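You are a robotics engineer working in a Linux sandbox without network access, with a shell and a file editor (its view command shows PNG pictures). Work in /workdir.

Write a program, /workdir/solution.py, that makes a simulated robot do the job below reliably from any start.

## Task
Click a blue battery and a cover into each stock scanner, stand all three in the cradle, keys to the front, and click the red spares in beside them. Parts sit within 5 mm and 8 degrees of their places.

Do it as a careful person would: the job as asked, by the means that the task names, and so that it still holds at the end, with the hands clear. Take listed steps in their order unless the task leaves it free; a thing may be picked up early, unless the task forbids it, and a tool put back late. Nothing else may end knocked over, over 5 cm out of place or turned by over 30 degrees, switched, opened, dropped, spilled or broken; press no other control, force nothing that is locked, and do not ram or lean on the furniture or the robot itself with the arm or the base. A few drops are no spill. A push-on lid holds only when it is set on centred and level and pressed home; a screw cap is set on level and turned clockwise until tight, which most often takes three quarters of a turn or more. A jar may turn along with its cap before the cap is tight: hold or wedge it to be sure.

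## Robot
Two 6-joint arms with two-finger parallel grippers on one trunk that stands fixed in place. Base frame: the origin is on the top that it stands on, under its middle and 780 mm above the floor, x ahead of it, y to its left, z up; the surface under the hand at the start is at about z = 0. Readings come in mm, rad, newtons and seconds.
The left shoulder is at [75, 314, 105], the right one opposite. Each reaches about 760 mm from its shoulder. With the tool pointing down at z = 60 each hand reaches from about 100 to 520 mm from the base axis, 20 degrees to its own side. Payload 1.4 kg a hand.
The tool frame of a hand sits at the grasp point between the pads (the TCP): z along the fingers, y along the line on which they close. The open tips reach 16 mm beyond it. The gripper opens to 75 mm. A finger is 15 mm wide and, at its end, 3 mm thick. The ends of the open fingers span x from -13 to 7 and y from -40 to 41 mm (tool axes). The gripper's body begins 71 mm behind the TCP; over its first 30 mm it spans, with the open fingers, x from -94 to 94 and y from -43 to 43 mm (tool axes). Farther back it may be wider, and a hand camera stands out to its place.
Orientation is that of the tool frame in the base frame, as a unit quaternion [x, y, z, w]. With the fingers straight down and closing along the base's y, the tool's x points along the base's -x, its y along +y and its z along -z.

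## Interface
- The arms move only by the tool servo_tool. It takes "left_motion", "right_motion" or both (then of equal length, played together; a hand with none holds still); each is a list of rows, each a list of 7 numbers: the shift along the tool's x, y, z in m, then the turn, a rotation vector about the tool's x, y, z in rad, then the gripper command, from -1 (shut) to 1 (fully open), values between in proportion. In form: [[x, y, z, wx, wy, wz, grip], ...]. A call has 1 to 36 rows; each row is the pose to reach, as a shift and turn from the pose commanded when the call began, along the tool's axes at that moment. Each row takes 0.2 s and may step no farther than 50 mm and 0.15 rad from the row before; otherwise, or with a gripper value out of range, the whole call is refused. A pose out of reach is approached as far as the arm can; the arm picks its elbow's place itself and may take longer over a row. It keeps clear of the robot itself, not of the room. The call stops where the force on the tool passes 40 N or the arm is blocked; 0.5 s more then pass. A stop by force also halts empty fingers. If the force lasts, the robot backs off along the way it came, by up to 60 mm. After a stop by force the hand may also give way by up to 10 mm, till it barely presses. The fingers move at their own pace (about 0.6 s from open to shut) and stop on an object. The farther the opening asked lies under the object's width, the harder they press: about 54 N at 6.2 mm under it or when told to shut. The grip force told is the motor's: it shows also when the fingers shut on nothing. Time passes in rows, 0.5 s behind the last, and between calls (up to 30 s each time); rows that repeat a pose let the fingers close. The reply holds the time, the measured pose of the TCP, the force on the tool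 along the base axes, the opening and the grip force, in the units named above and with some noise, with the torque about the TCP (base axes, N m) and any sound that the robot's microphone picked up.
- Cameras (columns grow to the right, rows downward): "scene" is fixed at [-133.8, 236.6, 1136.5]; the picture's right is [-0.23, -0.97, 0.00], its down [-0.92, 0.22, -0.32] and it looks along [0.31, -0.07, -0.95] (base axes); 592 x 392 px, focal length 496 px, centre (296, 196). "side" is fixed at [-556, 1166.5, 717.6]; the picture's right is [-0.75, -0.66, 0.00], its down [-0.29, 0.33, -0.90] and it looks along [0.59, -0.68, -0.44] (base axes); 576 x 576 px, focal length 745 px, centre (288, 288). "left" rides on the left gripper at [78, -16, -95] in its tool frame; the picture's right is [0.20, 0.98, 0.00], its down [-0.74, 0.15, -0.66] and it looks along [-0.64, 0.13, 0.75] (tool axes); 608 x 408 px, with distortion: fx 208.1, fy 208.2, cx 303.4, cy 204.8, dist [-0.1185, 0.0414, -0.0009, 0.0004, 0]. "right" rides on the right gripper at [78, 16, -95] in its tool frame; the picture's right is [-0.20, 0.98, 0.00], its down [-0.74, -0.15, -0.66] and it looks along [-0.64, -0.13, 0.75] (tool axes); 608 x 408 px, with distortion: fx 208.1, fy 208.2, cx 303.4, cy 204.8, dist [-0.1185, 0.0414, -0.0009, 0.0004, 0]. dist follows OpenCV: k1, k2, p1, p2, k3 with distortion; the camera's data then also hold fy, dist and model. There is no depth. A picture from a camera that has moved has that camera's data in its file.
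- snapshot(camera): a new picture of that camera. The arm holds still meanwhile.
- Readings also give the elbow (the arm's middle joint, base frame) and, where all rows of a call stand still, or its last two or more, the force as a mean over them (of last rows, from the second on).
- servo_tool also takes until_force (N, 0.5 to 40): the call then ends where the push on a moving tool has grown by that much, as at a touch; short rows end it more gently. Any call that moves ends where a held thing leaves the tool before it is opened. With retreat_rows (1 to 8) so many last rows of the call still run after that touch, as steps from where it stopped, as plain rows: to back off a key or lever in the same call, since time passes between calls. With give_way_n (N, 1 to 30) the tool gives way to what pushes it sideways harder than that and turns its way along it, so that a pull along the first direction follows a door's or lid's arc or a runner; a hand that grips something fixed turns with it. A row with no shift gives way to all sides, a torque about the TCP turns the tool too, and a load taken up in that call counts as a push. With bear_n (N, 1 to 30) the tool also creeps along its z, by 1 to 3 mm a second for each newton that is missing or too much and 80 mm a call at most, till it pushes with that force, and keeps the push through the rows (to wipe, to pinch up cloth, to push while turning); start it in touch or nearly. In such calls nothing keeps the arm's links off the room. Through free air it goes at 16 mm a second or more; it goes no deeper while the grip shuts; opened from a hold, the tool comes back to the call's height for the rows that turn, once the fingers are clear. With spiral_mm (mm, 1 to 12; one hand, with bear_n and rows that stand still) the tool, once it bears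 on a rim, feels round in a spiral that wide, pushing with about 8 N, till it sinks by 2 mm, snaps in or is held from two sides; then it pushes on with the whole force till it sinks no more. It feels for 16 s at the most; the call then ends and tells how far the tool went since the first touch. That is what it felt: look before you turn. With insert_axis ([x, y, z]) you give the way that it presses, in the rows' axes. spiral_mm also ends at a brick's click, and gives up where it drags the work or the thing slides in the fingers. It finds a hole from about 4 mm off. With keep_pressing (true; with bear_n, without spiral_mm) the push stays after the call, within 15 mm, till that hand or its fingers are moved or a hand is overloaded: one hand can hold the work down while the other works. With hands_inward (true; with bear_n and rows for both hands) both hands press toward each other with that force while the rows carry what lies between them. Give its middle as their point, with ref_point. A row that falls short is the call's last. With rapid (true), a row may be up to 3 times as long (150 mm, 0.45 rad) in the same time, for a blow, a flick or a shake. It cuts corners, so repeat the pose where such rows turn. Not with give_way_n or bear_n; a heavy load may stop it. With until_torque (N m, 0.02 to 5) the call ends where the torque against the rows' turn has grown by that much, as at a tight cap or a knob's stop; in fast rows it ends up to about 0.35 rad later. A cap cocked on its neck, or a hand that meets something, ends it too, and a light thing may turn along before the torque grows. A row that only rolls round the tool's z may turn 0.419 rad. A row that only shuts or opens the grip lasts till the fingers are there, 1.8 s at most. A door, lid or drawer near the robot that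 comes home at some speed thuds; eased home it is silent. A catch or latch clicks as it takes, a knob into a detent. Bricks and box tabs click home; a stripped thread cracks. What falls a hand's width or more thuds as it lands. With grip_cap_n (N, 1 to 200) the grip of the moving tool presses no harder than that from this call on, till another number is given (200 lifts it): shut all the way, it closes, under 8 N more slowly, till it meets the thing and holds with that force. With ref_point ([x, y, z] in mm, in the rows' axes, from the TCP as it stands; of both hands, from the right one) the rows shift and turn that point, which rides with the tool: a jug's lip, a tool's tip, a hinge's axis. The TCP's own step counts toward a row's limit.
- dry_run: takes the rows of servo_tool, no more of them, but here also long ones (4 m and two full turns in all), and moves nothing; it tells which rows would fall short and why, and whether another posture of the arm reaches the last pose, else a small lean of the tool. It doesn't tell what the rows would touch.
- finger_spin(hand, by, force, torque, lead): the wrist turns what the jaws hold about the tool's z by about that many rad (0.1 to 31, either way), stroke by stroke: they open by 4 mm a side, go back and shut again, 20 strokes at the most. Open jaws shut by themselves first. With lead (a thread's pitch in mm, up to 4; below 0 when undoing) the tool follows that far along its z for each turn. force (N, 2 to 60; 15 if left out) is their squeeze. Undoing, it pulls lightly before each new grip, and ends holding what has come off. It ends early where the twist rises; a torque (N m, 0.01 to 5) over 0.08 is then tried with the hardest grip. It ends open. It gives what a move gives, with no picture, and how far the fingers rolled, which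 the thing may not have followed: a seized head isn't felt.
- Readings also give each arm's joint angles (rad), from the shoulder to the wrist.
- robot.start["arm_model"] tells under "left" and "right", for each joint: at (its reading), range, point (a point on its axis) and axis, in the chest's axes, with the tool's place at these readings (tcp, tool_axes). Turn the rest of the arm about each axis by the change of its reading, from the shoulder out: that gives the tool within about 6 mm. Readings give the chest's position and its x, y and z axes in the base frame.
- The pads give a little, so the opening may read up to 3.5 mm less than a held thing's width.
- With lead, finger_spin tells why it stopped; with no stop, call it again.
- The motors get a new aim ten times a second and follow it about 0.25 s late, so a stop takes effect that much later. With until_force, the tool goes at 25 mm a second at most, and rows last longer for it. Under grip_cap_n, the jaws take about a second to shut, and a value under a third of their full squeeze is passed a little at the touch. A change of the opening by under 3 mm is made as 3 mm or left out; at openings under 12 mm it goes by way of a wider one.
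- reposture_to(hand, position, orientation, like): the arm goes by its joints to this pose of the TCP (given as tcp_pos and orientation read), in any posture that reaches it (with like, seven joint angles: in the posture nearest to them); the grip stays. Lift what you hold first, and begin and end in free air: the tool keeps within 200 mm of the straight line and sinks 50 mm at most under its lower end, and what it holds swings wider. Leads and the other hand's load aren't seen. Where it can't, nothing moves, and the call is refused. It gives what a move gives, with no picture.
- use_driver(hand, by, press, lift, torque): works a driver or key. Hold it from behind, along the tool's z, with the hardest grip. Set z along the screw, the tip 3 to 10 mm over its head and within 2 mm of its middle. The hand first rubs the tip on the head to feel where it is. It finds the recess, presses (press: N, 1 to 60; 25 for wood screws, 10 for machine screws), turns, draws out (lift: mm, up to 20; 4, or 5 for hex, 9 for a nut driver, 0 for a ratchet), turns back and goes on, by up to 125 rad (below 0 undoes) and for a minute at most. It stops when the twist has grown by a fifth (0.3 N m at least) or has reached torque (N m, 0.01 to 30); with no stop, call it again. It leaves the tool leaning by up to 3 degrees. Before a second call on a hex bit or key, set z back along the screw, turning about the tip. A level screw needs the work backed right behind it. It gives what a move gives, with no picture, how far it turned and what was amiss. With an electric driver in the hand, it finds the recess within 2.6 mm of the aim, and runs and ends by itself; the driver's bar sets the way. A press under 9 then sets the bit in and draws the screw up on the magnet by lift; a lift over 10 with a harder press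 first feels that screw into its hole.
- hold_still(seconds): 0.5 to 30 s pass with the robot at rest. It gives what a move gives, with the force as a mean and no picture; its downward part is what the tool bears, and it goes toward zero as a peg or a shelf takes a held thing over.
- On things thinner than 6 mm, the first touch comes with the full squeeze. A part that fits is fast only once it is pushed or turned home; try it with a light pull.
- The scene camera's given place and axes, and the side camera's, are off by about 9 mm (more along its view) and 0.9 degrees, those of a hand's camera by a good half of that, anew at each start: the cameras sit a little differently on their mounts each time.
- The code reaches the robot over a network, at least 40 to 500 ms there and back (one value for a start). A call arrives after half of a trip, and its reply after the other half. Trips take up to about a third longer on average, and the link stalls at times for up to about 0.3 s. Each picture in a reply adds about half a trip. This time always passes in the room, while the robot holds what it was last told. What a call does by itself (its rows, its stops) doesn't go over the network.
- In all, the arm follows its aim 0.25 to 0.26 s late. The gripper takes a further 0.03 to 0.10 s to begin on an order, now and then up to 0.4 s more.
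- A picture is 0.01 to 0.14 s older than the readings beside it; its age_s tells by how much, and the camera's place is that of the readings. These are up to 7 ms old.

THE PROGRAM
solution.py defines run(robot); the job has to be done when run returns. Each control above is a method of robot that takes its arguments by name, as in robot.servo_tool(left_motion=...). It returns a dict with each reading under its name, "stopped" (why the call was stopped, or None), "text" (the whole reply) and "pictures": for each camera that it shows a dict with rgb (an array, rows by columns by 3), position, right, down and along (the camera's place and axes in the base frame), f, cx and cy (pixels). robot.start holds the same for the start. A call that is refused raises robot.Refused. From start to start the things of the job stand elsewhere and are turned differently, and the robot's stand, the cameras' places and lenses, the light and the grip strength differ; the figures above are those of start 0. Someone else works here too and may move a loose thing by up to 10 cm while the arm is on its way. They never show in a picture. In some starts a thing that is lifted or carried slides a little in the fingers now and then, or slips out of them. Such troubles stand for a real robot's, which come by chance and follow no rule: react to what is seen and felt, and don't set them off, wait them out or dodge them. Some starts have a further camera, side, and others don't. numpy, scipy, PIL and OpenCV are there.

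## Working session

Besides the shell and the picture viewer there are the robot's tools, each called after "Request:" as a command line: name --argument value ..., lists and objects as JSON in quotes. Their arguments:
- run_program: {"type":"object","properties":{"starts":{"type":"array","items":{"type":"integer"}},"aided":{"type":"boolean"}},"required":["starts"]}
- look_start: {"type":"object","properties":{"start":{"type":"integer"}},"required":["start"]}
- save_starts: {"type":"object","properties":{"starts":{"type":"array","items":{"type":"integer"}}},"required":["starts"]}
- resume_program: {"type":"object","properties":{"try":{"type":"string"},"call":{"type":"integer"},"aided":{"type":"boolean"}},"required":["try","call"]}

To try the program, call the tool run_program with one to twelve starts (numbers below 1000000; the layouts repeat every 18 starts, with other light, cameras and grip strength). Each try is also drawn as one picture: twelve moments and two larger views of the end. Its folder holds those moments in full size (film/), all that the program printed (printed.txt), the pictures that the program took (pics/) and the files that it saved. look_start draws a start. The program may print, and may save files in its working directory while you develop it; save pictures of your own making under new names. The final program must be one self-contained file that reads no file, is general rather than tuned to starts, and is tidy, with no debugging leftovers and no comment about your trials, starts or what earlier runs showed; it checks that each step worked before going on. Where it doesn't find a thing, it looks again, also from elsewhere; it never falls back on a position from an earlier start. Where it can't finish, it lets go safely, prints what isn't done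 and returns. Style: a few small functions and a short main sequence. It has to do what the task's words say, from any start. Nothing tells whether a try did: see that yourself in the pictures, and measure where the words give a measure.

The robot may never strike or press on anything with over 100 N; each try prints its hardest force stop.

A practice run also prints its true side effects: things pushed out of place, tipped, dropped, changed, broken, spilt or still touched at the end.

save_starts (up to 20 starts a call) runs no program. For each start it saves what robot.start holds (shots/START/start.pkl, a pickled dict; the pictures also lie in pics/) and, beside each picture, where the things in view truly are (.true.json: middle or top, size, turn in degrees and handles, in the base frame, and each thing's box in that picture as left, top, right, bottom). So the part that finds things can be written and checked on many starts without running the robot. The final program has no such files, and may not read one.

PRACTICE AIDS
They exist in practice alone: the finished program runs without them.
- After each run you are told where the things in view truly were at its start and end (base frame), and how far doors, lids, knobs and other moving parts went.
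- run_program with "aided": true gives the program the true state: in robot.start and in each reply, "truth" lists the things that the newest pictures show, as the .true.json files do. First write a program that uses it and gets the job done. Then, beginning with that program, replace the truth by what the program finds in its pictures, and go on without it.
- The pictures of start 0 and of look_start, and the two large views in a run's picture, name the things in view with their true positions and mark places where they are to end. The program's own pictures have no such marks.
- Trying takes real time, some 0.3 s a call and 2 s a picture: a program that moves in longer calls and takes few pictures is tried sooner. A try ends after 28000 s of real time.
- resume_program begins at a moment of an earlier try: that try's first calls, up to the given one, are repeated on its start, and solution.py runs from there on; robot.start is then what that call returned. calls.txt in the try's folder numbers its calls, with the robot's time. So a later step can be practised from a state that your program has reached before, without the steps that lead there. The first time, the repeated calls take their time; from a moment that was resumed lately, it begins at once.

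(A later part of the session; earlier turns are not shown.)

```bash
cd /workdir/dev; cat src/p1.py src/p2.py
```

```text
"""Fits batteries and covers to the stock scanners, stands them in the cradle, adds the spares.

Lengths are in mm. A pose is a 4x4 matrix; a small motion is a shift and a rotation vector.
A part's own frame has x along its length, z up and the origin in the middle of its underside.
"""
import collections
import contextlib
import functools
import itertools

import cv2
import numpy as np
from scipy.ndimage import gaussian_filter1d, maximum_filter, maximum_filter1d
from scipy.sparse.csgraph import dijkstra
from scipy.spatial.distance import pdist, squareform
from scipy.spatial.transform import Rotation

X, Y, Z = np.eye(3)
DEG = np.pi / 180
inv, norm = np.linalg.inv, np.linalg.norm
RANDOM = np.random.default_rng(0)


class Trouble(Exception):
    """A step did not work out; it may be tried again."""


class NoRoom(Trouble):
    """An arm has no free way to where it should go."""


# ---------------------------------------------------------------- geometry

def pose(shift=(0, 0, 0), turn=(0, 0, 0)):
    T = np.eye(4)
    T[:3, :3] = Rotation.from_rotvec(turn).as_matrix()
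    T[:3, 3] = shift
    return T


def motion(T):
    return np.r_[T[:3, 3], Rotation.from_matrix(T[:3, :3]).as_rotvec()]


def moved(T, step):
    return T @ pose(step[:3], step[3:])


def apply(T, points):
    return np.asarray(points, float) @ np.swapaxes(T[..., :3, :3], -1, -2) + T[..., None, :3, 3]


def cross_matrix(v):
    return np.cross(np.eye(3), v)


def adjoint(T):
    R = T[:3, :3]
    return np.block([[R, cross_matrix(T[:3, 3]) @ R], [np.zeros((3, 3)), R]])


def unit(v):
    return v / (norm(v, axis=-1, keepdims=True) + 1e-12)


def heading(v):
    return np.arctan2(v[1], v[0]) / DEG


def flat(place, yaw=0):
    return pose(place, Z * yaw * DEG)


def hand_pose(place, yaw=0, tilt=0):
    """Fingers down, then raised by tilt toward the heading yaw; the camera is behind them."""
    return flat(place, yaw) @ pose(turn=Y * (180 - tilt) * DEG)


def gap(a, b):
    """Distance in mm and angle in degrees between two poses."""
    step = motion(inv(a) @ b)
    return norm(step[:3]), norm(step[3:]) / DEG


def corners(low, high):
    return np.array(list(itertools.product(*zip(low, high))), float)


def box(T, low, high):
    """An obstacle: the pose of its middle and its half size."""
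    return T @ pose(np.add(low, high) / 2), np.subtract(high, low) / 2


def distance(points, boxes):
    """Signed distance of each point from the nearest box."""
    beyond = np.array([np.abs(apply(inv(T), points)) - half for T, half in boxes])
    return (norm(np.maximum(beyond, 0), axis=-1) + np.minimum(beyond.max(-1), 0)).min(0)


# ---------------------------------------------------------------- arms

class Arm:
    """One arm, with a running estimate of how far its joints are from their readings."""

    JOINTS = [0, 1, 3, 4, 5, 6]
    STEADY_ERROR = np.array([.6, .9, .9, 1.5, 1.8, 1.5]) * DEG
    POSTURE_ERROR = np.array([.3, .3, .3, .5, .6, .5]) * DEG
    PLAY = np.array([.2, .2, .2, .6, .9, .6]) * DEG

    def __init__(self, robot, side):
        self.robot, self.side, self.reply = robot, side, robot.start
        model, chest = robot.start["arm_model"][side], np.array(robot.start["chest position"])
        self.zero, self.limits, pivots, axes = (
            np.array(model[key], float)[self.JOINTS] for key in ("at", "range", "point", "axis"))
        self.pivots, self.axes = pivots + chest, unit(axes)
        self.base = pose((*self.pivots[0, :2], 0))
        self.twists = np.zeros((6, 4, 4))
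        self.twists[:, :3, :3] = [cross_matrix(axis) for axis in self.axes]
        self.twists[:, :3, 3] = np.cross(self.pivots, self.axes)
        self.home = pose(model["tcp"] + chest,
                         Rotation.from_matrix(np.transpose(model["tool_axes"])).as_rotvec())
        camera = robot.start["pictures"][side]
        axes = np.transpose([camera[key] for key in ("right", "down", "along")])
        self.mount = inv(self.reading) @ pose(camera["position"],
                                              Rotation.from_matrix(axes).as_rotvec())
        self.errors, self.checked_at = np.zeros((2, 6)), self.value("joint angles")
        self.opening, self.load, self.clicks = 75., None, 0

    def value(self, name):
        return np.array(self.reply[f"{self.side}_{name}"], float)

    @property
    def reading(self):
        return pose(self.value("tcp_pos"), Rotation.from_quat(self.value("orientation")).as_rotvec())

    @property
    def nearness(self):
        """How much of the error found in the last checked posture holds in the present one."""
        return np.exp(-norm(self.value("joint angles") - self.checked_at))

    @property
    def offsets(self):
        return self.errors[0] + self.errors[1] * self.nearness

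    @property
    def joints(self):
        return self.value("joint angles")[self.JOINTS] + self.offsets

    @property
    def tool(self):
        return inv(self.to_reading(self.joints)) @ self.reading

    def to_reading(self, joints):
        return self.forward(joints - self.offsets) @ inv(self.forward(joints))

    def bearing(self, place):
        return heading(np.subtract(place[:2], self.pivots[0, :2]))

    def around(self, bearing, radius, height):
        return apply(self.base @ flat(0 * Z, bearing), [(radius, 0, height)])[0]

    def links(self, joints):
        angles = np.moveaxis(joints - self.zero, -1, 0)[..., None, None]
        turns = [np.eye(4) + np.sin(a) * K + (1 - np.cos(a)) * (K @ K)
                 for a, K in zip(angles, self.twists)]
        return list(itertools.accumulate(turns, np.matmul))

    def forward(self, joints):
        return self.links(joints)[-1] @ self.home

    def jacobian(self, joints):
        return np.transpose([adjoint(link) @ np.r_[K[:3, 3], axis]
                             for link, K, axis in zip(self.links(joints), self.twists, self.axes)])

    def solve(self, target, joints=None, reserve=.03):
        """The joint angles that come nearest to a pose, and by how many mm they miss it."""
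        if joints is None:
            joints = np.array([self.bearing(target[:3, 3]) * DEG * self.axes[0, 2],
                               .3, 1.5, 1.2, 1.57, 0])
        weights = np.array([1, 1, 1, 200, 200, 200])
        low, high = (self.limits + (reserve, -reserve)).T + self.offsets
        for _ in range(30):
            T = self.forward(joints)
            miss = weights * motion(inv(T) @ target)
            if norm(miss) < .01:
                break
            A = weights[:, None] * (adjoint(inv(T)) @ self.jacobian(joints))
            step = np.linalg.solve(A.T @ A + 100 * np.eye(6), A.T @ miss)
            A = A * np.where(step > 0, joints < high, joints > low)
            step = np.linalg.solve(A.T @ A + 100 * np.eye(6), A.T @ miss)
            joints = np.clip(joints + step / max(1, 2 * np.abs(step).max()), low, high)
        return joints, norm(miss)

    def room(self, target, boxes, opening):
        """The clearance at a pose; far below zero unless the pose is well within reach."""
        joints, miss = self.solve(target, reserve=.09)
        return self.clearance(joints, boxes, opening) if miss < 1 else -99

    def clearance(self, joints, boxes, opening=None):
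        """For each posture, the least room between the boxes and the arm, hand and load."""
        half = (self.opening if opening is None else opening) / 2
        hand = [(x, side * y, z, radius) for side in (-1, 1) for x, y, z, radius in (
            (3, half, 12, 4), (-9, half, 12, 4), (1, half + 1, -3, 5), (-18, half + 1, -3, 5),
            (0, half + 1, -17, 8), (-25, half + 1, -17, 8), (-5, half + 7, -40, 12),
            (-38, half + 7, -45, 12), (-5, half + 15, -62, 13), (-40, half + 15, -62, 13),
            (-74, half + 12, -66, 13), (-80, 30, -86, 16), (-45, 30, -86, 16), (-10, 30, -86, 16),
            (85, 16, -100, 16), (-44, 0, -150 + 25 * side, 38))]
        load = apply(self.load.in_hand, self.load.kind.hull) if self.load else np.zeros((1, 3))
        hand, links = np.array([(*point, 0) for point in load] + hand), self.links(joints)
        forearm = np.linspace(self.pivots[2], self.pivots[3], 5)
        points = np.concatenate([apply(links[5] @ self.home, hand[:, :3]), apply(links[2], forearm),
                                 apply(links[3], self.pivots[4:5])], axis=-2)
        room = distance(points, boxes) - np.r_[hand[:, 3], 40, 30, 30, 30, 45, 50]
        from_base = norm(points[..., :len(load), :2] - self.pivots[0, :2], axis=-1) - 70
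        return np.minimum(room.min(-1), from_base.min(-1))

    def route(self, goal, boxes, margin=22):
        """A short chain of postures that keeps the margin, or as much as its ends allow."""
        start = self.joints
        nodes, weights = [start, goal], np.array([1, 1, 1, .5, .5, .2])
        ends = [(self.forward(q)[:3, 3], self.clearance(q, boxes)) for q in nodes]
        if ends[1][1] < -4:
            raise NoRoom(f"the {self.side} arm has no room where it should go")

        def roomy(postures):
            places = self.forward(postures)[..., :3, 3]
            allowed = [room - 2 + norm(places - end, axis=-1) / 8 for end, room in ends]
            return np.all(self.clearance(postures, boxes) >= np.minimum(margin, np.min(allowed, 0)))

        @functools.cache
        def free(a, b):
            count = int(norm((nodes[a] - nodes[b]) * weights) * 30) + 3
            return roomy(np.linspace(nodes[a], nodes[b], count))

        def shortest():
            lengths = squareform(pdist(nodes * weights) + .1)
            while (before := dijkstra(lengths, indices=1, return_predecessors=True)[1])[0] >= 0:
                chain = [0]
                while chain[-1] != 1:
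                    chain.append(before[chain[-1]])
                blocked = [leg for leg in zip(chain, chain[1:]) if not free(*sorted(leg))]
                if not blocked:
                    return [nodes[k] for k in chain]
                lengths[blocked[0]] = lengths[blocked[0][::-1]] = 0

        if free(0, 1):
            return nodes
        for spread in (0, 20, 40, 60, 90, 120):
            for share, (up, back) in itertools.product(
                    np.linspace(0, 1, 7), ((35, 0), (90, 0), (90, 80), (90, 160), (140, 120))):
                between = start + share * (goal - start)
                T = self.forward(between) @ flat(0 * Z, RANDOM.normal(0, spread / 2))
                T[:3, 3] += (up * Z - back * unit((T[:3, 3] - self.pivots[0]) * (1, 1, 0))
                             + RANDOM.normal(0, spread, 3) * (1, 1, .4))
                via, _ = self.solve(T, between)
                if roomy(via):
                    nodes.append(via)
            if chain := shortest():
                return chain
        raise NoRoom(f"the {self.side} arm has no free way")

    def send(self, steps, **options):
        """Play steps (poses seen from the tool as it stands) and return why they were stopped."""
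        grip = self.opening / 37.5 - 1
        rows = [[*map(float, motion(step) * (1e-3, 1e-3, 1e-3, 1, 1, 1)), grip] for step in steps]
        self.reply = self.robot.servo_tool(**{f"{self.side}_motion": rows}, **options)
        self.clicks += "snap" in str(self.reply.get("heard"))
        return self.reply["stopped"]

    def follow(self, readings):
        origin = self.reading
        for first in range(0, len(readings), 35):
            part = readings[first:first + 35]
            stopped = self.send([inv(origin) @ T for T in (*part, part[-1])])
            if stopped:
                raise Trouble(f"the {self.side} arm was stopped: {stopped}")
            origin = part[-1]

    def travel(self, target, boxes):
        """Go to a pose through free air, or as near to it as the arm can."""
        chain = self.route(self.solve(target)[0], boxes)
        path = np.vstack([np.linspace(a, b, 60) for a, b in zip(chain, chain[1:])])
        poses = self.forward(path - self.offsets)
        rows = np.cumsum([0] + [max(np.divide(gap(a, b), (28, 5.5)))
                                for a, b in zip(poses, poses[1:])])
        eased = (1 - np.cos(np.linspace(0, np.pi, int(rows[-1] * np.pi / 2) + 3)[1:])) / 2
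        path = np.transpose([np.interp(eased * rows[-1], rows, angle) for angle in path.T])
        self.follow(list(self.forward(path - self.offsets)))

    def line(self, target, stride=15, **options):
        """Go straight to a pose; returns why the move was stopped, if it was."""
        goal = self.to_reading(self.solve(target, self.joints)[0]) @ target
        step = motion(inv(self.reading) @ goal)
        count = min(35, int(max(norm(step[:3]) / stride, norm(step[3:]) / .08)) + 1)
        return self.send([moved(np.eye(4), step * min(1, k / count))
                          for k in range(1, count + 2)], **options)

    def settle(self, target, within=1.):
        """Go straight to a pose and take out what friction and sag leave over."""
        for _ in range(5):
            stopped = self.line(target)
            if stopped:
                raise Trouble(f"the {self.side} arm was stopped: {stopped}")
            off, turned = gap(self.tool, target)
            if off < within and turned < .8 * within:
                break

    def shift(self, by, **options):
        return self.line(pose(by) @ self.tool, **options)

    def bear(self, force, rows, **options):
        """Press straight down."""
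        down = [float(share) for share in -self.tool[2, :3]]
        return self.send([np.eye(4)] * rows, bear_n=force, insert_axis=down, **options)

    def grip(self, opening):
        self.opening = float(opening)
        self.send([np.eye(4)])
        return float(self.value("width"))


# ---------------------------------------------------------------- what the parts look like

LIGHT, YELLOW, BLUE, RED, WHITE = np.array(
    [(2, 2, 2), (3, 3, -6), (-3, -3, 6), (6, -3, -3), (0, 6, 0)]) / 6
WALL = 4.2
EDGE = np.dtype([("point", float, 3), ("along", float, 3), ("face", float, 3), ("side", float, 3),
                 ("colour", float, 3), ("outline", bool), ("radius", float), ("room", float)])


def edge(a, b, count, face, side, colour, outline=False, radius=0, room=99):
    """Points from a to b where the colour falls off toward side; room is the way to its like."""
    a, b = np.array(a, float), np.array(b, float)
    return [(a + (b - a) * (k + .5) / count, unit(b - a), face, side, colour, outline, radius, room)
            for k in range(count)]


def patch(middle, size, counts, colour, room, face=Z):
    """The borders of a rectangle on a level face."""
    found = []
    for (along, across), count, sign in (
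            (*pair, sign) for pair in zip(((X, Y), (Y, X)), counts) for sign in (-1, 1)):
        centre = middle + sign * across * (across[:2] @ size) / 2
        half = along * max((along[:2] @ size) / 2 - 1.5, .4)
        found += edge(centre - half, centre + half, count, face, sign * across, colour, room=room)
    return found


def block(middle, size, counts, colour, radius=0, room=99):
< truncated lines 350-355 >
...ntre + reach, count, face, side, colour,
                          True, radius, room)
    return found


def well(floor):
    """The low black wall round a battery's seat."""
    found = []
    for sign in (-1, 1):
        for place, size, counts in ((19 * Y, (57.3, 2.8, WALL), (14, 0, 0)),
                                    (30.05 * X, (2.8, 35.2, WALL), (0, 9, 0))):
            found += block(floor + sign * place + WALL / 2 * Z, size, counts, -LIGHT, room=3)
    return found


def battery_edges(seat, colour, height):
    return (patch(seat + height * Z, (44.35, 26.3), (12, 8), WHITE, 3)
            + block(seat + height / 2 * Z, (55, 33.3, height), (12, 8, 2), colour))


def filled_well(floor, colour, height):
    return (battery_edges(floor + WALL * Z, colour, height - WALL)
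            + block(floor + WALL / 2 * Z, (62.9, 40.8, WALL), (12, 8, 0), -LIGHT, room=3))


def cover_edges(seat, way):
    """A cover's stripes lie a little off its middle, toward one end or the other."""
    top = seat + (way / 2, 0, 18)
    stripes = [patch(top + 4.02 * k * X, (1.9, 28.2), (0, 3), LIGHT, 1.6) for k in range(-3, 4)]
    ends = [patch(top + 4.02 * k * X, (1.9, 28.2), (1, 0), LIGHT, 4) for k in range(-3, 4)]
    return (sum(stripes + ends, patch(top, (26, 28.2), (0, 7), LIGHT, 2.5))
            + block(seat + 9 * Z, (68.9, 47.4, 18), (14, 10, 2), -LIGHT))


def cradle_edges(*spares):
    """spares are the numbers of the bays that are filled."""
    found = []
    for rim in POCKETS:
        found += patch(rim, (33.9, 68), (7, 12), LIGHT, 3) + patch(rim, (27.2, 61.3), (7, 12), -LIGHT, 3)
    for k, bay in enumerate(BAYS):
        contacts = [patch(bay + y * Y, (8, 3), (2, 1), YELLOW, 2) for y in (-5, 0, 5)]
        found += filled_well(bay, RED, 19) if k in spares else sum(contacts, well(bay))
    return found


def card_edges():
    """The instruction card leans back; its origin is the middle of its front foot."""
    back, _, up = pose(turn=CARD_LEAN * Y)[:3, :3].T
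    sides = [edge(s * 210 * Y + 3 * up, s * 210 * Y + 90 * up, 15, -back, s * Y, Z) for s in (-1, 1)]
    return sum(sides, edge(-205 * Y, 205 * Y, 30, -back, -up, Z))


def transformed(edges, T):
    edges = edges.copy()
    edges["point"] = apply(T, edges["point"])
    for key in ("along", "face", "side"):
        edges[key] = (edges[key] @ T[:3, :3].T).round(9)
    return edges


class Kind:
    """A sort of part: its size, its sets of edges and the turns in which it is looked for."""

    def __init__(self, name, size, yaws, *looks, frame=np.eye(4)):
        self.name, self.size, self.yaws = name, np.array(size, float), yaws
        self.looks = [np.array(edges, EDGE) for edges in looks]
        low, high = self.size * (-.5, -.5, 0), self.size * (.5, .5, 1)
        self.hull = np.vstack([corners(low * (k, 1, 1), high * (k, 1, 1)) for k in (1, 1 / 3)])
        self.solid = box(frame, low, high)

    def alike(self, T):
        """The poses in which it looks and fits as it does at T."""
        return [T, T @ flat(0 * Z, 180)] if self.yaws is HALF_TURN else [T]


SEAT = np.array([-11.7, 0, 20.5])
BAYS = [np.array([0, y, 12.2]) for y in (-89, -151)]
POCKETS = [np.array([.5, y, 44]) for y in (134.8, 59.6, -15.5)]
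CARD_LEAN = 30 * DEG
BODY = block(10.25 * Z, (149.55, 53.5, 20.5), (30, 12, 2), YELLOW, 4)

HALF_TURN, FULL_TURN, SQUARE = range(0, 180, 10), range(0, 360, 5), range(-20, 21, 2)

BATTERY = Kind("blue battery", (56, 34, 14), HALF_TURN, battery_edges(0 * Z, BLUE, 14))
SPARE = Kind("red spare", (56, 34, 19), HALF_TURN, battery_edges(0 * Z, RED, 19))
COVER = Kind("cover", (70, 48, 18), HALF_TURN, *(cover_edges(0 * Z, way) for way in (1, -1)))
EMPTY = Kind("empty scanner", (150, 54, 24), FULL_TURN, BODY + well(SEAT))
LOADED = Kind("scanner with battery", (150, 54, 35), FULL_TURN, BODY + filled_well(SEAT, BLUE, 14))
CLOSED = Kind("scanner with cover", (150, 54, 39), FULL_TURN,
              *(BODY + cover_edges(SEAT, way) for way in (1, -1)))
UPRIGHT = Kind("upright scanner", (150, 54, 39), FULL_TURN, BODY)
CRADLE = Kind("cradle", (100, 364, 44), SQUARE, cradle_edges(), cradle_edges(0), cradle_edges(1))
CARD = Kind("card", (170, 432, 310), SQUARE, card_edges(),
            frame=pose(turn=CARD_LEAN * Y) @ pose(80 * X))


def finger_edges(width):
    found, facing = [], np.array([.6, 0, -.8])
    for s in (-1, 1):
        for a, b, count, side in (((-17.5, 0, 5), (-44.9, 0, -35), 14, (-.3, -s, .3)),
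                                  ((5, 3, 8), (5.9, 5.6, -10), 6, s * Y),
                                  ((5.9, 8.2, -18), (5.9, 18.1, -42), 10, s * Y),
                                  ((5, .5, 14), (5, 1.5, 14), 2, X + Z)):
            ends = (np.array([a, b]) + Y * width / 2) * (1, s, 1)
            found += edge(*ends, count, facing, side, -LIGHT)
    return np.array(found, EDGE)


def gripper_solids(width):
    """Corner points of convex pieces that make up the fingers and the gripper's body."""
    sections = [(16, -13, 7, 3), (-15, -32, 7, 8), (-38, -48, 7, 18), (-60, -88, 7, 30)]
    rings = [corners((back, 0, z), (front, thick, z)) + Y * width / 2
             for z, back, front, thick in sections]
    fingers = [np.vstack(pair) * (1, s, 1) for s in (-1, 1) for pair in zip(rings, rings[1:])]
    return fingers + [corners((-95, -70, -100), (7, 70, -58))]


# ---------------------------------------------------------------- pictures

Sight = collections.namedtuple("Sight", "share pose covariance")


def best_of(sights):
    return max(sights, key=lambda sight: sight.share)


class View:
    """A picture of a hand camera. Poses here are in the camera's frame."""

    def __init__(self, picture):
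        self.lens = {key: picture[key] for key in ("f", "fy", "cx", "cy", "dist")}
        self.image = cv2.GaussianBlur(np.float32(picture["rgb"]), (5, 5), .6)
        self.hidden = np.zeros(self.image.shape[:2], np.float32)

    def project(self, points):
        x, y = np.moveaxis(points[..., :2] / np.maximum(points[..., 2:], 1), -1, 0)
        k1, k2, p1, p2, k3 = self.lens["dist"]
        r = np.minimum(x * x + y * y, 25)
        bulge = 1 + r * (k1 + r * (k2 + r * k3))
        u = x * bulge + 2 * p1 * x * y + p2 * (r + 2 * x * x)
        v = y * bulge + 2 * p2 * x * y + p1 * (r + 2 * y * y)
        return np.stack([self.lens["f"] * u + self.lens["cx"],
                         self.lens["fy"] * v + self.lens["cy"]], -1)

    def hide(self, points):
        """Leave out the pixels that a convex solid covers."""
        outline = cv2.convexHull(np.int32(np.clip(self.project(points), -2000, 2000)))
        cv2.fillConvexPoly(self.hidden, outline, 1)
        cv2.polylines(self.hidden, [outline], True, 1, 5)

    def sample(self, pixels):
        """Colours at a grid of pixels, and whether each can be seen."""
        pixels = np.float32(np.clip(pixels, -9, 2000))
        hidden = cv2.remap(self.hidden, pixels, None, cv2.INTER_LINEAR, borderValue=1)
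        return cv2.remap(self.image, pixels, None, cv2.INTER_CUBIC), hidden < .1

    def lay_out(self, edges, T):
        """The edges that face the camera: their pixels, normals, scales and pose derivatives."""
        if inv(T)[2, 3] < SEAT[2] / 2:  # from its key side, a scanner hides what is on its back
            edges = edges[edges["point"][:, 2] < SEAT[2] - 1]
        points, along, face, side = (transformed(edges, T)[key] for key in EDGE.names[:4])
        front, flank = (face * points).sum(1) < 0, (side * points).sum(1) < 0
        out = unit(np.cross(along, points))
        out *= np.sign((out * (side + face * edges["outline"][:, None])).sum(1))[:, None]
        points += out * edges["radius"][:, None]
        pixels = self.project(points)
        slopes = np.stack([self.project(points + .01 * e) - pixels for e in (X, Y, Z)], -1) * 100
        normal = unit(np.einsum("nij,nj->ni", slopes, along))[:, ::-1] * (1, -1)
        slope = np.einsum("ni,nij->nj", normal, slopes)
        sign = np.sign((slope * out).sum(1))[:, None]
        normal, slope = normal * sign, slope * sign
        scale = np.where(edges["outline"], (slope * out).sum(1), np.abs((slope * side).sum(1)))
        seen = (np.where(edges["outline"], front != flank, front) & (points[:, 2] > 20)
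                & (edges["room"] * scale > 1.4) & self.sample(pixels[None])[1][0])
        change = np.c_[slope, np.cross(points, slope)] @ adjoint(T)
        return edges[seen], pixels[seen], normal[seen], scale[seen], change[seen]

    def contrast(self, edges, pixels, normal, offsets):
        """How sharply each edge's colour falls at the offsets along its normal, and how bright."""
        def across(shift):
            line = pixels[:, None] + normal[:, None] * (offsets + shift)[:, None]
            samples = [self.sample(line + k * normal[:, None, ::-1] * (1, -1)) for k in (-1, 0, 1)]
            return np.mean([colour for colour, _ in samples], 0), samples[1][1]
        (inner, seen_inner), (outer, seen_outer) = across(-.5), across(.5)
        fall = np.einsum("nsc,nc->ns", inner - outer, edges["colour"]) * (seen_inner & seen_outer)
        return fall, (inner + outer).mean(2) / 2 + 15

    def snap(self, edges, T, spread, reach):
        """The best of many poses drawn round T, judged by the edges within reach pixels."""
        edges, pixels, normal, _, change = self.lay_out(edges, T)
        if len(edges) < 12:
            return T
        fall, light = self.contrast(edges, pixels, normal, np.arange(-reach, reach + .1, .5))
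        strength, best = np.tanh(np.maximum(fall / light - .015, 0) / .06), np.zeros(6)
        for blur, share in ((reach / 3, 1), (reach / 6, .4), (reach / 12, .15)):
            blurred = gaussian_filter1d(maximum_filter1d(strength, int(blur) | 1), blur / 2 + .5)
            steps = np.vstack([best, best + RANDOM.normal(size=(2500, 6)) * spread * share])
            cells = np.clip(np.rint(2 * (steps @ change.T + reach)), 0, 4 * reach).astype(int)
            best = steps[(blurred[np.arange(len(edges)), cells].mean(1)
                          - .01 * ((steps / spread) ** 2).sum(1)).argmax()]
        return moved(T, best)

    def refine(self, edges, T, prior, spread):
        """Fit a pose to the nearest edges, and tell which share of them match."""
        covariance = np.diag(spread ** 2)
        for reach in (3, 3, 2, 2, 1.5, 1.5):
            seen, pixels, normal, scale, change = self.lay_out(edges, T)
            if len(seen) < 20:
                return Sight(0, T, covariance)
            offsets = np.arange(-reach - .25, reach + .3, .25)
            fall, light = self.contrast(seen, pixels, normal, offsets)
            near = np.abs(offsets) <= np.minimum(reach, seen["room"] * scale)[:, None]
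            rows, peak = np.arange(len(seen)), np.where(near, fall, -999).argmax(1)
            a, b, c = (fall[rows, peak + k] for k in (-1, 0, 1))
            sharp = (b > .022 * light[rows, peak]) & (b >= a) & (b >= c)
            miss = offsets[peak] + (a - c) / np.minimum(a - 2 * b + c, -1e-6) / 8
            pull, step = motion(inv(T) @ prior) / spread ** 2, np.zeros(6)
            for _ in range(3):
                weight = sharp / (1 + ((miss - change @ step) * 4 / reach) ** 2) / .5 ** 2
                covariance = inv(change.T @ (weight[:, None] * change) + np.diag(spread ** -2))
                step = covariance @ (change.T @ (weight * miss) + pull)
            T = moved(T, step)
        match, crosswise = sharp & (np.abs(miss - change @ step) < .8), np.abs(seen["along"][:, 1]) > .9
        return Sight(min(match[which].sum() / max(which.sum(), least)
                         for which, least in ((crosswise, 4), (~crosswise, 20))), T, covariance)

    def fit(self, edges, T, spread):
        """Find a part's pose near T; spread tells how far off T may be, in mm and degrees."""
        spread = np.multiply(spread, (1, 1, 1, DEG, DEG, DEG))
        fits = [self.refine(edges, T, T, spread)]
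        for reach in (14, 30):
            if fits[-1].share < .85:
                near = self.snap(edges, self.snap(edges, T, spread, reach), spread / 3, 8)
                fits.append(self.refine(edges, near, T, spread))
        return best_of(fits)

    def find(self, kind, T, spread):
        return best_of(self.fit(edges, T, spread) for edges in kind.looks)

    def candidates(self, kind, floor, low, high, count):
        """Likely poses of a kind on the plane floor, within a rectangle of that plane."""
        cell, edges = 2, kind.looks[0]
        edges = edges[(edges["room"] > 2) & (edges["along"][:, 2] < .99)]
        outward = unit((edges["side"] + edges["face"] * edges["outline"][:, None])[:, :2])
        places = edges["point"][:, :2] + outward * edges["radius"][:, None]
        rim = int(norm(places, axis=1).max() / cell) + 2
        grid = np.stack(np.meshgrid(*(np.arange(a - rim * cell, b + rim * cell, cell)
                                      for a, b in zip(low, high)), 0), -1)[:, :, 0]
        rows, columns = np.subtract(grid.shape[:2], 2 * rim)

        @functools.cache
        def slopes(height, colour):
            colours, seen = self.sample(self.project(apply(floor, grid + height * Z)))
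            colours = cv2.GaussianBlur(colours, (5, 5), .8)
            fall = -np.stack(np.gradient(colours @ np.float32(colour))[::-1], -1)
            strength = np.tanh(norm(fall, axis=-1) / (colours.mean(2) + 15) / .05)
            return unit(fall), strength, cv2.erode(np.uint8(seen), np.ones((5, 5))) > 0

        groups = {}
        for one, normal, place in zip(edges, outward, places):
            level = None if one["outline"] else round(one["point"][2] / 12)
            heights, spots = groups.setdefault((level, tuple(one["colour"]), *normal), (set(), set()))
            heights.add(round(one["point"][2] + one["radius"] * (one["face"] + one["side"])[2] / 2)
                        if level is None else 12 * level - 2)
            spots.add(tuple(place))
        scores = np.zeros((len(kind.yaws), rows, columns), np.float32)
        for score, yaw in zip(scores, kind.yaws):
            turn = np.float32(flat(0 * Z, yaw)[:2, :2])
            for (_, colour, *normal), (heights, spots) in groups.items():
                match = np.max([np.where(seen, strength * np.maximum(way @ (turn @ np.float32(normal)), 0) ** 4, .3)
                                for way, strength, seen in (slopes(z, colour) for z in heights)], 0)
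                match = cv2.blur(cv2.dilate(match, np.ones((3, 3))), (3, 3))
                for j, i in np.int32(np.rint(np.array(list(spots)) @ turn.T / cell)) + rim:
                    score += match[i:i + rows, j:j + columns]
        best = scores.max(0) / sum(len(spots) for _, spots in groups.values())
        peaks = np.argwhere((best == maximum_filter(best, 15)) & (best > .55))
        return [floor @ flat(grid[i + rim, j + rim], kind.yaws[scores[:, i, j].argmax()])
                for i, j in sorted(peaks, key=lambda peak: -best[tuple(peak)])[:count]]
```

```bash
cd /workdir/dev; cat src/p3.py; sed -n 24,40p src/p2.py
```

```text
# ---------------------------------------------------------------- the map

# Room left for other things round the work, in the cradle's frame: behind, left and right.
MARGINS = [((302, -900, -8), (600, 900, 42)), ((338, -900, -8), (600, 900, 250)),
           ((318, -900, -8), (600, -572, 210)), ((100, 422, -8), (600, 900, 92)),
           ((-40, -900, -8), (50, -575, 72))]


class Part:
    def __init__(self, kind, T):
        self.kind, self.pose, self.share = kind, T, 0
        self.in_hand, self.lost, self.done, self.laid_out = None, False, False, False


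class Hand(Arm):
    """An arm with its camera."""

    def __init__(self, robot, side):
        super().__init__(robot, side)
        self.given_mount, self.finger_pictures, self.as_gripped = self.mount, [], None

    @property
    def camera(self):
        return self.tool @ self.mount

    @property
    def holding(self):
        span = self.load.kind.size[np.abs(self.load.in_hand[1, :3]).argmax()]
        return -9 < self.value("width") - span < 4

    def send(self, steps, **options):
        stopped = super().send(steps, **options)
        if self.load and not self.holding:
            raise Trouble(f"the {self.load.kind.name} is not in the fingers")
        return stopped

    def hold(self, part, T):
        """Note that the fingers have a part that is at T."""
        self.load = part
        self.as_gripped = part.in_hand = inv(self.tool) @ T

    def calibrate(self, picture):
        """Find where the camera really sits from the open fingers, seen on many backgrounds."""
        self.finger_pictures.append(picture["rgb"])
        view = View({**picture, "rgb": np.mean(self.finger_pictures, 0)})
        sight = view.fit(finger_edges(75), inv(self.given_mount), (4, 4, 4, .3, .3, .3))
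        if sight.share > .7:
            self.mount = inv(sight.pose)

    def view(self):
        """A new picture, without the fingers and the load; checks how the load sits."""
        picture = self.robot.snapshot(camera=self.side)["pictures"][self.side]
        width = self.value("width")
        if width > 74.5 and len(self.finger_pictures) < 8:
            self.calibrate(picture)
        view = View(picture)
        for solid in gripper_solids(width):
            view.hide(apply(inv(self.mount), solid))
        if self.load:
            self.check_load(view)
            view.hide(apply(inv(self.mount) @ self.load.in_hand, self.load.kind.hull))
        return view

    def check_load(self, view):
        """A load may sink a little in the fingers; any other slide has to show clearly."""
        part, expected = self.load, inv(self.mount) @ self.as_gripped
        across, down = np.abs([self.as_gripped[1, :3], (self.tool @ self.as_gripped)[2, :3]])
        sunk = view.find(part.kind, expected, np.r_[.25 + .75 * across + 2 * down, 1 - across / 2])
        slid = view.find(part.kind, expected, np.r_[7 - 5 * across, 2 + 8 * across])
        say('inhand', part.kind.name, '%.2f' % sunk.share, six(inv(expected) @ sunk.pose), '%.2f' % slid.share, six(inv(expected) @ slid.pose))  # dev
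        if slid.share > max(.55, sunk.share + .15):
            self.as_gripped = part.in_hand = self.mount @ slid.pose
        elif sunk.share > .45:
            part.in_hand = self.mount @ sunk.pose


class Bench:
    """The hands and the parts. A Kalman filter keeps joint errors and part poses in agreement."""

    LYING = [0, 1, 2, 5]

    def __init__(self, robot):
        self.hands = self.left, self.right = Hand(robot, "left"), Hand(robot, "right")
        self.parts, self.bays = [], list(BAYS)
        self.doubt = np.diag(np.tile(np.r_[Arm.STEADY_ERROR, Arm.POSTURE_ERROR], 2) ** 2)

    def all(self, *kinds):
        return [part for part in self.parts if part.kind in kinds and part.share and not part.done]

    @property
    def cradle(self):
        return best_of(self.all(CRADLE))

    def slots(self, part):
        return 24 + 4 * self.parts.index(part) + np.arange(4)

    def add(self, kind, T):
        self.parts.append(Part(kind, T))
        self.doubt = np.pad(self.doubt, (0, 4))
        self.place(self.parts[-1], T)
        return self.parts[-1]

    def place(self, part, T):
        """Start afresh on a part that lies at about T."""
        part.pose, part.in_hand = flat((*T[:2, 3], 6), heading(T[:3, 0])), None
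        slots = self.slots(part)
        self.doubt[slots], self.doubt[:, slots] = 0, 0
        self.doubt[slots, slots] = np.array([60, 60, 5, 20 * DEG]) ** 2

    def observe(self, hand, part, sight):
        """Take in a sight of a part, unless it disagrees with what is known."""
        arm, slots = 12 * self.hands.index(hand) + np.arange(12), self.slots(part)
        T, noise = hand.camera @ sight.pose, sight.covariance + np.diag([0, 0, 0, 1, 1, 0]) * (DEG / 4) ** 2
        if part.kind.yaws is HALF_TURN and (inv(part.pose) @ T)[0, 0] < 0:
            T, noise = T @ flat(0 * Z, 180), noise * np.outer([-1, -1, 1] * 2, [-1, -1, 1] * 2)
        miss, H = motion(inv(part.pose) @ T), np.zeros((6, len(self.doubt)))
        H[:, arm] = -np.tile(adjoint(inv(T)) @ hand.jacobian(hand.joints), 2)
        H[self.LYING, slots] = 1
        kept, fresh = np.ones(len(self.doubt)), np.zeros(len(self.doubt))
        kept[arm[6:]], fresh[slots] = hand.nearness, np.array([.7, .7, .5, .3 * DEG]) ** 2
        for play in (0, 1, 2) if sight.share > .55 else (0,):
            fresh[arm[6:]] = (Arm.POSTURE_ERROR ** 2 * (1.02 - hand.nearness ** 2)
                              + (play * Arm.PLAY) ** 2)
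            doubt = self.doubt * np.outer(kept, kept) + np.diag(fresh)
            weight = inv(H @ doubt @ H.T + noise * (1 + play))
            if miss @ weight @ miss < 25:
                break
        else:
            say('  obs REJECTED', part.kind.name, xyzw(part.pose), 'miss', six(inv(part.pose) @ T), 'chi %.0f' % (miss @ weight @ miss))  # dev
            return False
        say('  obs', part.kind.name, xyzw(part.pose), 'miss', six(inv(part.pose) @ T), 'chi %.0f' % (miss @ weight @ miss), play, 'dq', hand.offsets / DEG)  # dev
        gain = doubt @ H.T @ weight
        self.doubt, change = doubt - gain @ H @ doubt, gain @ miss
        hand.errors[1] *= hand.nearness
        hand.checked_at = hand.value("joint angles")
        for one, step in zip(self.hands, change[:24].reshape(2, 2, 6)):
            one.errors += step
        for one, step in zip(self.parts, change[24:].reshape(-1, 4)):
            one.pose = one.pose @ flat(step[:3], step[3] / DEG)
        part.lost = False
        return True

    def update(self, hand, part, sight):
        """Take in a sight of a part that may have been moved; false unless it lies flat."""
        if self.observe(hand, part, sight):
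            return True
        self.place(part, hand.camera @ sight.pose)
        return self.observe(hand, part, sight)

    def view(self, hand):
        view = hand.view()
        for part in self.parts:
            if part.kind is UPRIGHT and part.done:
                view.hide(apply(inv(hand.camera) @ part.pose, part.kind.hull))
        return view

    def spot(self, hand, view, kind, middle, radius):
        """Sights of a kind round middle, the best first."""
        low, high = np.subtract(middle[:2], radius), np.add(middle[:2], radius)
        guesses = view.candidates(kind, inv(hand.camera) @ pose(6 * Z), low, high, 6)
        if kind.yaws is FULL_TURN:
            guesses += [T @ flat(0 * Z, 180) for T in guesses]
        sights, found = [view.find(kind, T, (5, 5, 5, 2, 2, 4)) for T in guesses], []
        for sight in sorted(sights, key=lambda sight: -sight.share):
            if sight.share > .68 and not any(overlap(kind, sight.pose, one.pose) for one in found):
                found.append(sight)
        return found

    def owner(self, kind, T):
        """The known part that lies where a part of this kind was seen, if any."""
        for part in self.parts:
            if (part.share and not part.lost and part.in_hand is None and part.kind is not CARD
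                    and overlap(part.kind, part.pose, T, .7 if part.kind is kind else .5)):
                return part

    def note(self, hand, view, kind, middle, radius):
        """Enter all parts of a kind that a view shows round middle."""
        for sight in self.spot(hand, view, kind, middle, radius):
            T = hand.camera @ sight.pose
            twins = [part for part in self.all(kind) if part.lost or kind.yaws is SQUARE]
            part = self.owner(kind, T) or (twins[0] if twins else self.add(kind, T))
            say(' note', kind.name, '%.2f' % sight.share, xyzw(T))  # dev
            take_in = self.update if sight.share > part.share or part.lost else self.observe
            if part.kind is kind and take_in(hand, part, sight):
                part.share = max(part.share, sight.share)

    def track(self, hand, part):
        """A further look at a part that has just been located; false if it doesn't show."""
        sight = self.view(hand).find(part.kind, inv(hand.camera) @ part.pose, (2, 2, 2, 1, 1, 1))
        say('track', part.kind.name, '%.2f' % sight.share)  # dev
        return sight.share > .45 and self.observe(hand, part, sight)

    def locate(self, hand, part):
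        """Look at a part; it may have been moved."""
        view = self.view(hand)
        sight = view.find(part.kind, inv(hand.camera) @ part.pose, (6, 6, 5, 1.5, 1.5, 4))
        say('locate', part.kind.name, '%.2f' % sight.share)  # dev
        if sight.share > .5 and self.observe(hand, part, sight):
            return
        for sight in [sight] if sight.share > .75 else self.spot(
                hand, view, part.kind, part.pose[:3, 3], 130):
            if (self.owner(part.kind, hand.camera @ sight.pose) in (part, None)
                    and self.update(hand, part, sight)):
                return
        part.lost = True
        raise Trouble(f"the {part.kind.name} is not where it was")

    def obstacles(self, *but):
        """The top, the mast, the parts, and those margins of the work that no part lies in."""
        boxes = [box(np.eye(4), (-500, -1200, -200), (1200, 1200, 0)),
                 box(np.eye(4), (-80, -55, 0), (30, 55, 900))]
        parts = [part for part in self.parts if part.share and part.in_hand is None]
        if self.all(CRADLE):
            used = np.vstack([apply(p.pose, p.kind.hull) for p in parts if p.kind is not CARD])
            margins = [box(self.cradle.pose, *margin) for margin in MARGINS]
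            boxes += [margin for margin in margins if distance(used, [margin]).min() > 6]
        return boxes + [(part.pose @ part.kind.solid[0], part.kind.solid[1])
                        for part in parts if part not in but]

    def go(self, hand, target, *but):
        hand.travel(target, self.obstacles(*but))

    def look_out(self, hand, bearing, radius, tilt, kinds):
        """Look for parts from a place round the arm's base, if there is a way to it."""
        target = hand_pose(hand.around(bearing, radius, 150), bearing, tilt)
        with contextlib.suppress(NoRoom):
            self.go(hand, target)
            view, ahead = self.view(hand), target[:3, 2] / -target[2, 2]
            for kind in kinds:
                self.note(hand, view, kind, target[:3, 3] + 160 * ahead, 190)

    def survey(self, hand, wanted, lookouts):
        """Look from one place after another until the wanted numbers of parts are known."""
        for lookout in lookouts:
            if any(sum(not part.lost for part in self.all(kind)) < count
                   for kind, count in wanted.items()):
                self.look_out(hand, *lookout, wanted)

    def search(self, hand, part):
        """Look for a lost part from several sides of its last known place."""
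        for turn, back in ((0, 40), (50, 60), (-50, 60), (0, 140), (0, -60), (90, 0), (-90, 0)):
            side = flat((*part.pose[:2, 3], 0), hand.bearing(part.pose[:3, 3]) + turn)
            with contextlib.suppress(NoRoom):
                self.go(hand, side @ hand_pose((-back, 0, 150), 0, 10))
                view = self.view(hand)
                sight = view.find(part.kind, inv(hand.camera) @ part.pose, (8, 8, 5, 2, 2, 4))
                if sight.share < .6 or not self.observe(hand, part, sight):
                    self.note(hand, view, part.kind, part.pose[:3, 3], 190)
            if not part.lost:
                return
        if part.kind is not CRADLE:
            part.share = 0
        raise Trouble(f"the {part.kind.name} cannot be found")


def overlap(kind, a, b, share=.7):
    return np.all(np.abs((inv(a) @ b)[:2, 3]) < share * kind.size[:2])
        centre = middle + sign * across * (across[:2] @ size) / 2
        half = along * max((along[:2] @ size) / 2 - 1.5, .4)
        found += edge(centre - half, centre + half, count, face, sign * across, colour, room=room)
    return found


def block(middle, size, counts, colour, radius=0, room=99):
    """The edges of a block, each of which counts where it lies on the block's outline."""
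    half, found = np.array(size) / 2 - radius, []
    for (along, a, b), count in zip(((X, Y, Z), (Y, Z, X), (Z, X, Y)), counts):
        for face, side in itertools.product((a, -a), (b, -b)):
            centre, reach = middle + (face + side) * half, along * (along @ half - 2)
            found += edge(centre - reach, centre + reach, count, face, side, colour,
                          True, radius, room)
    return found
```

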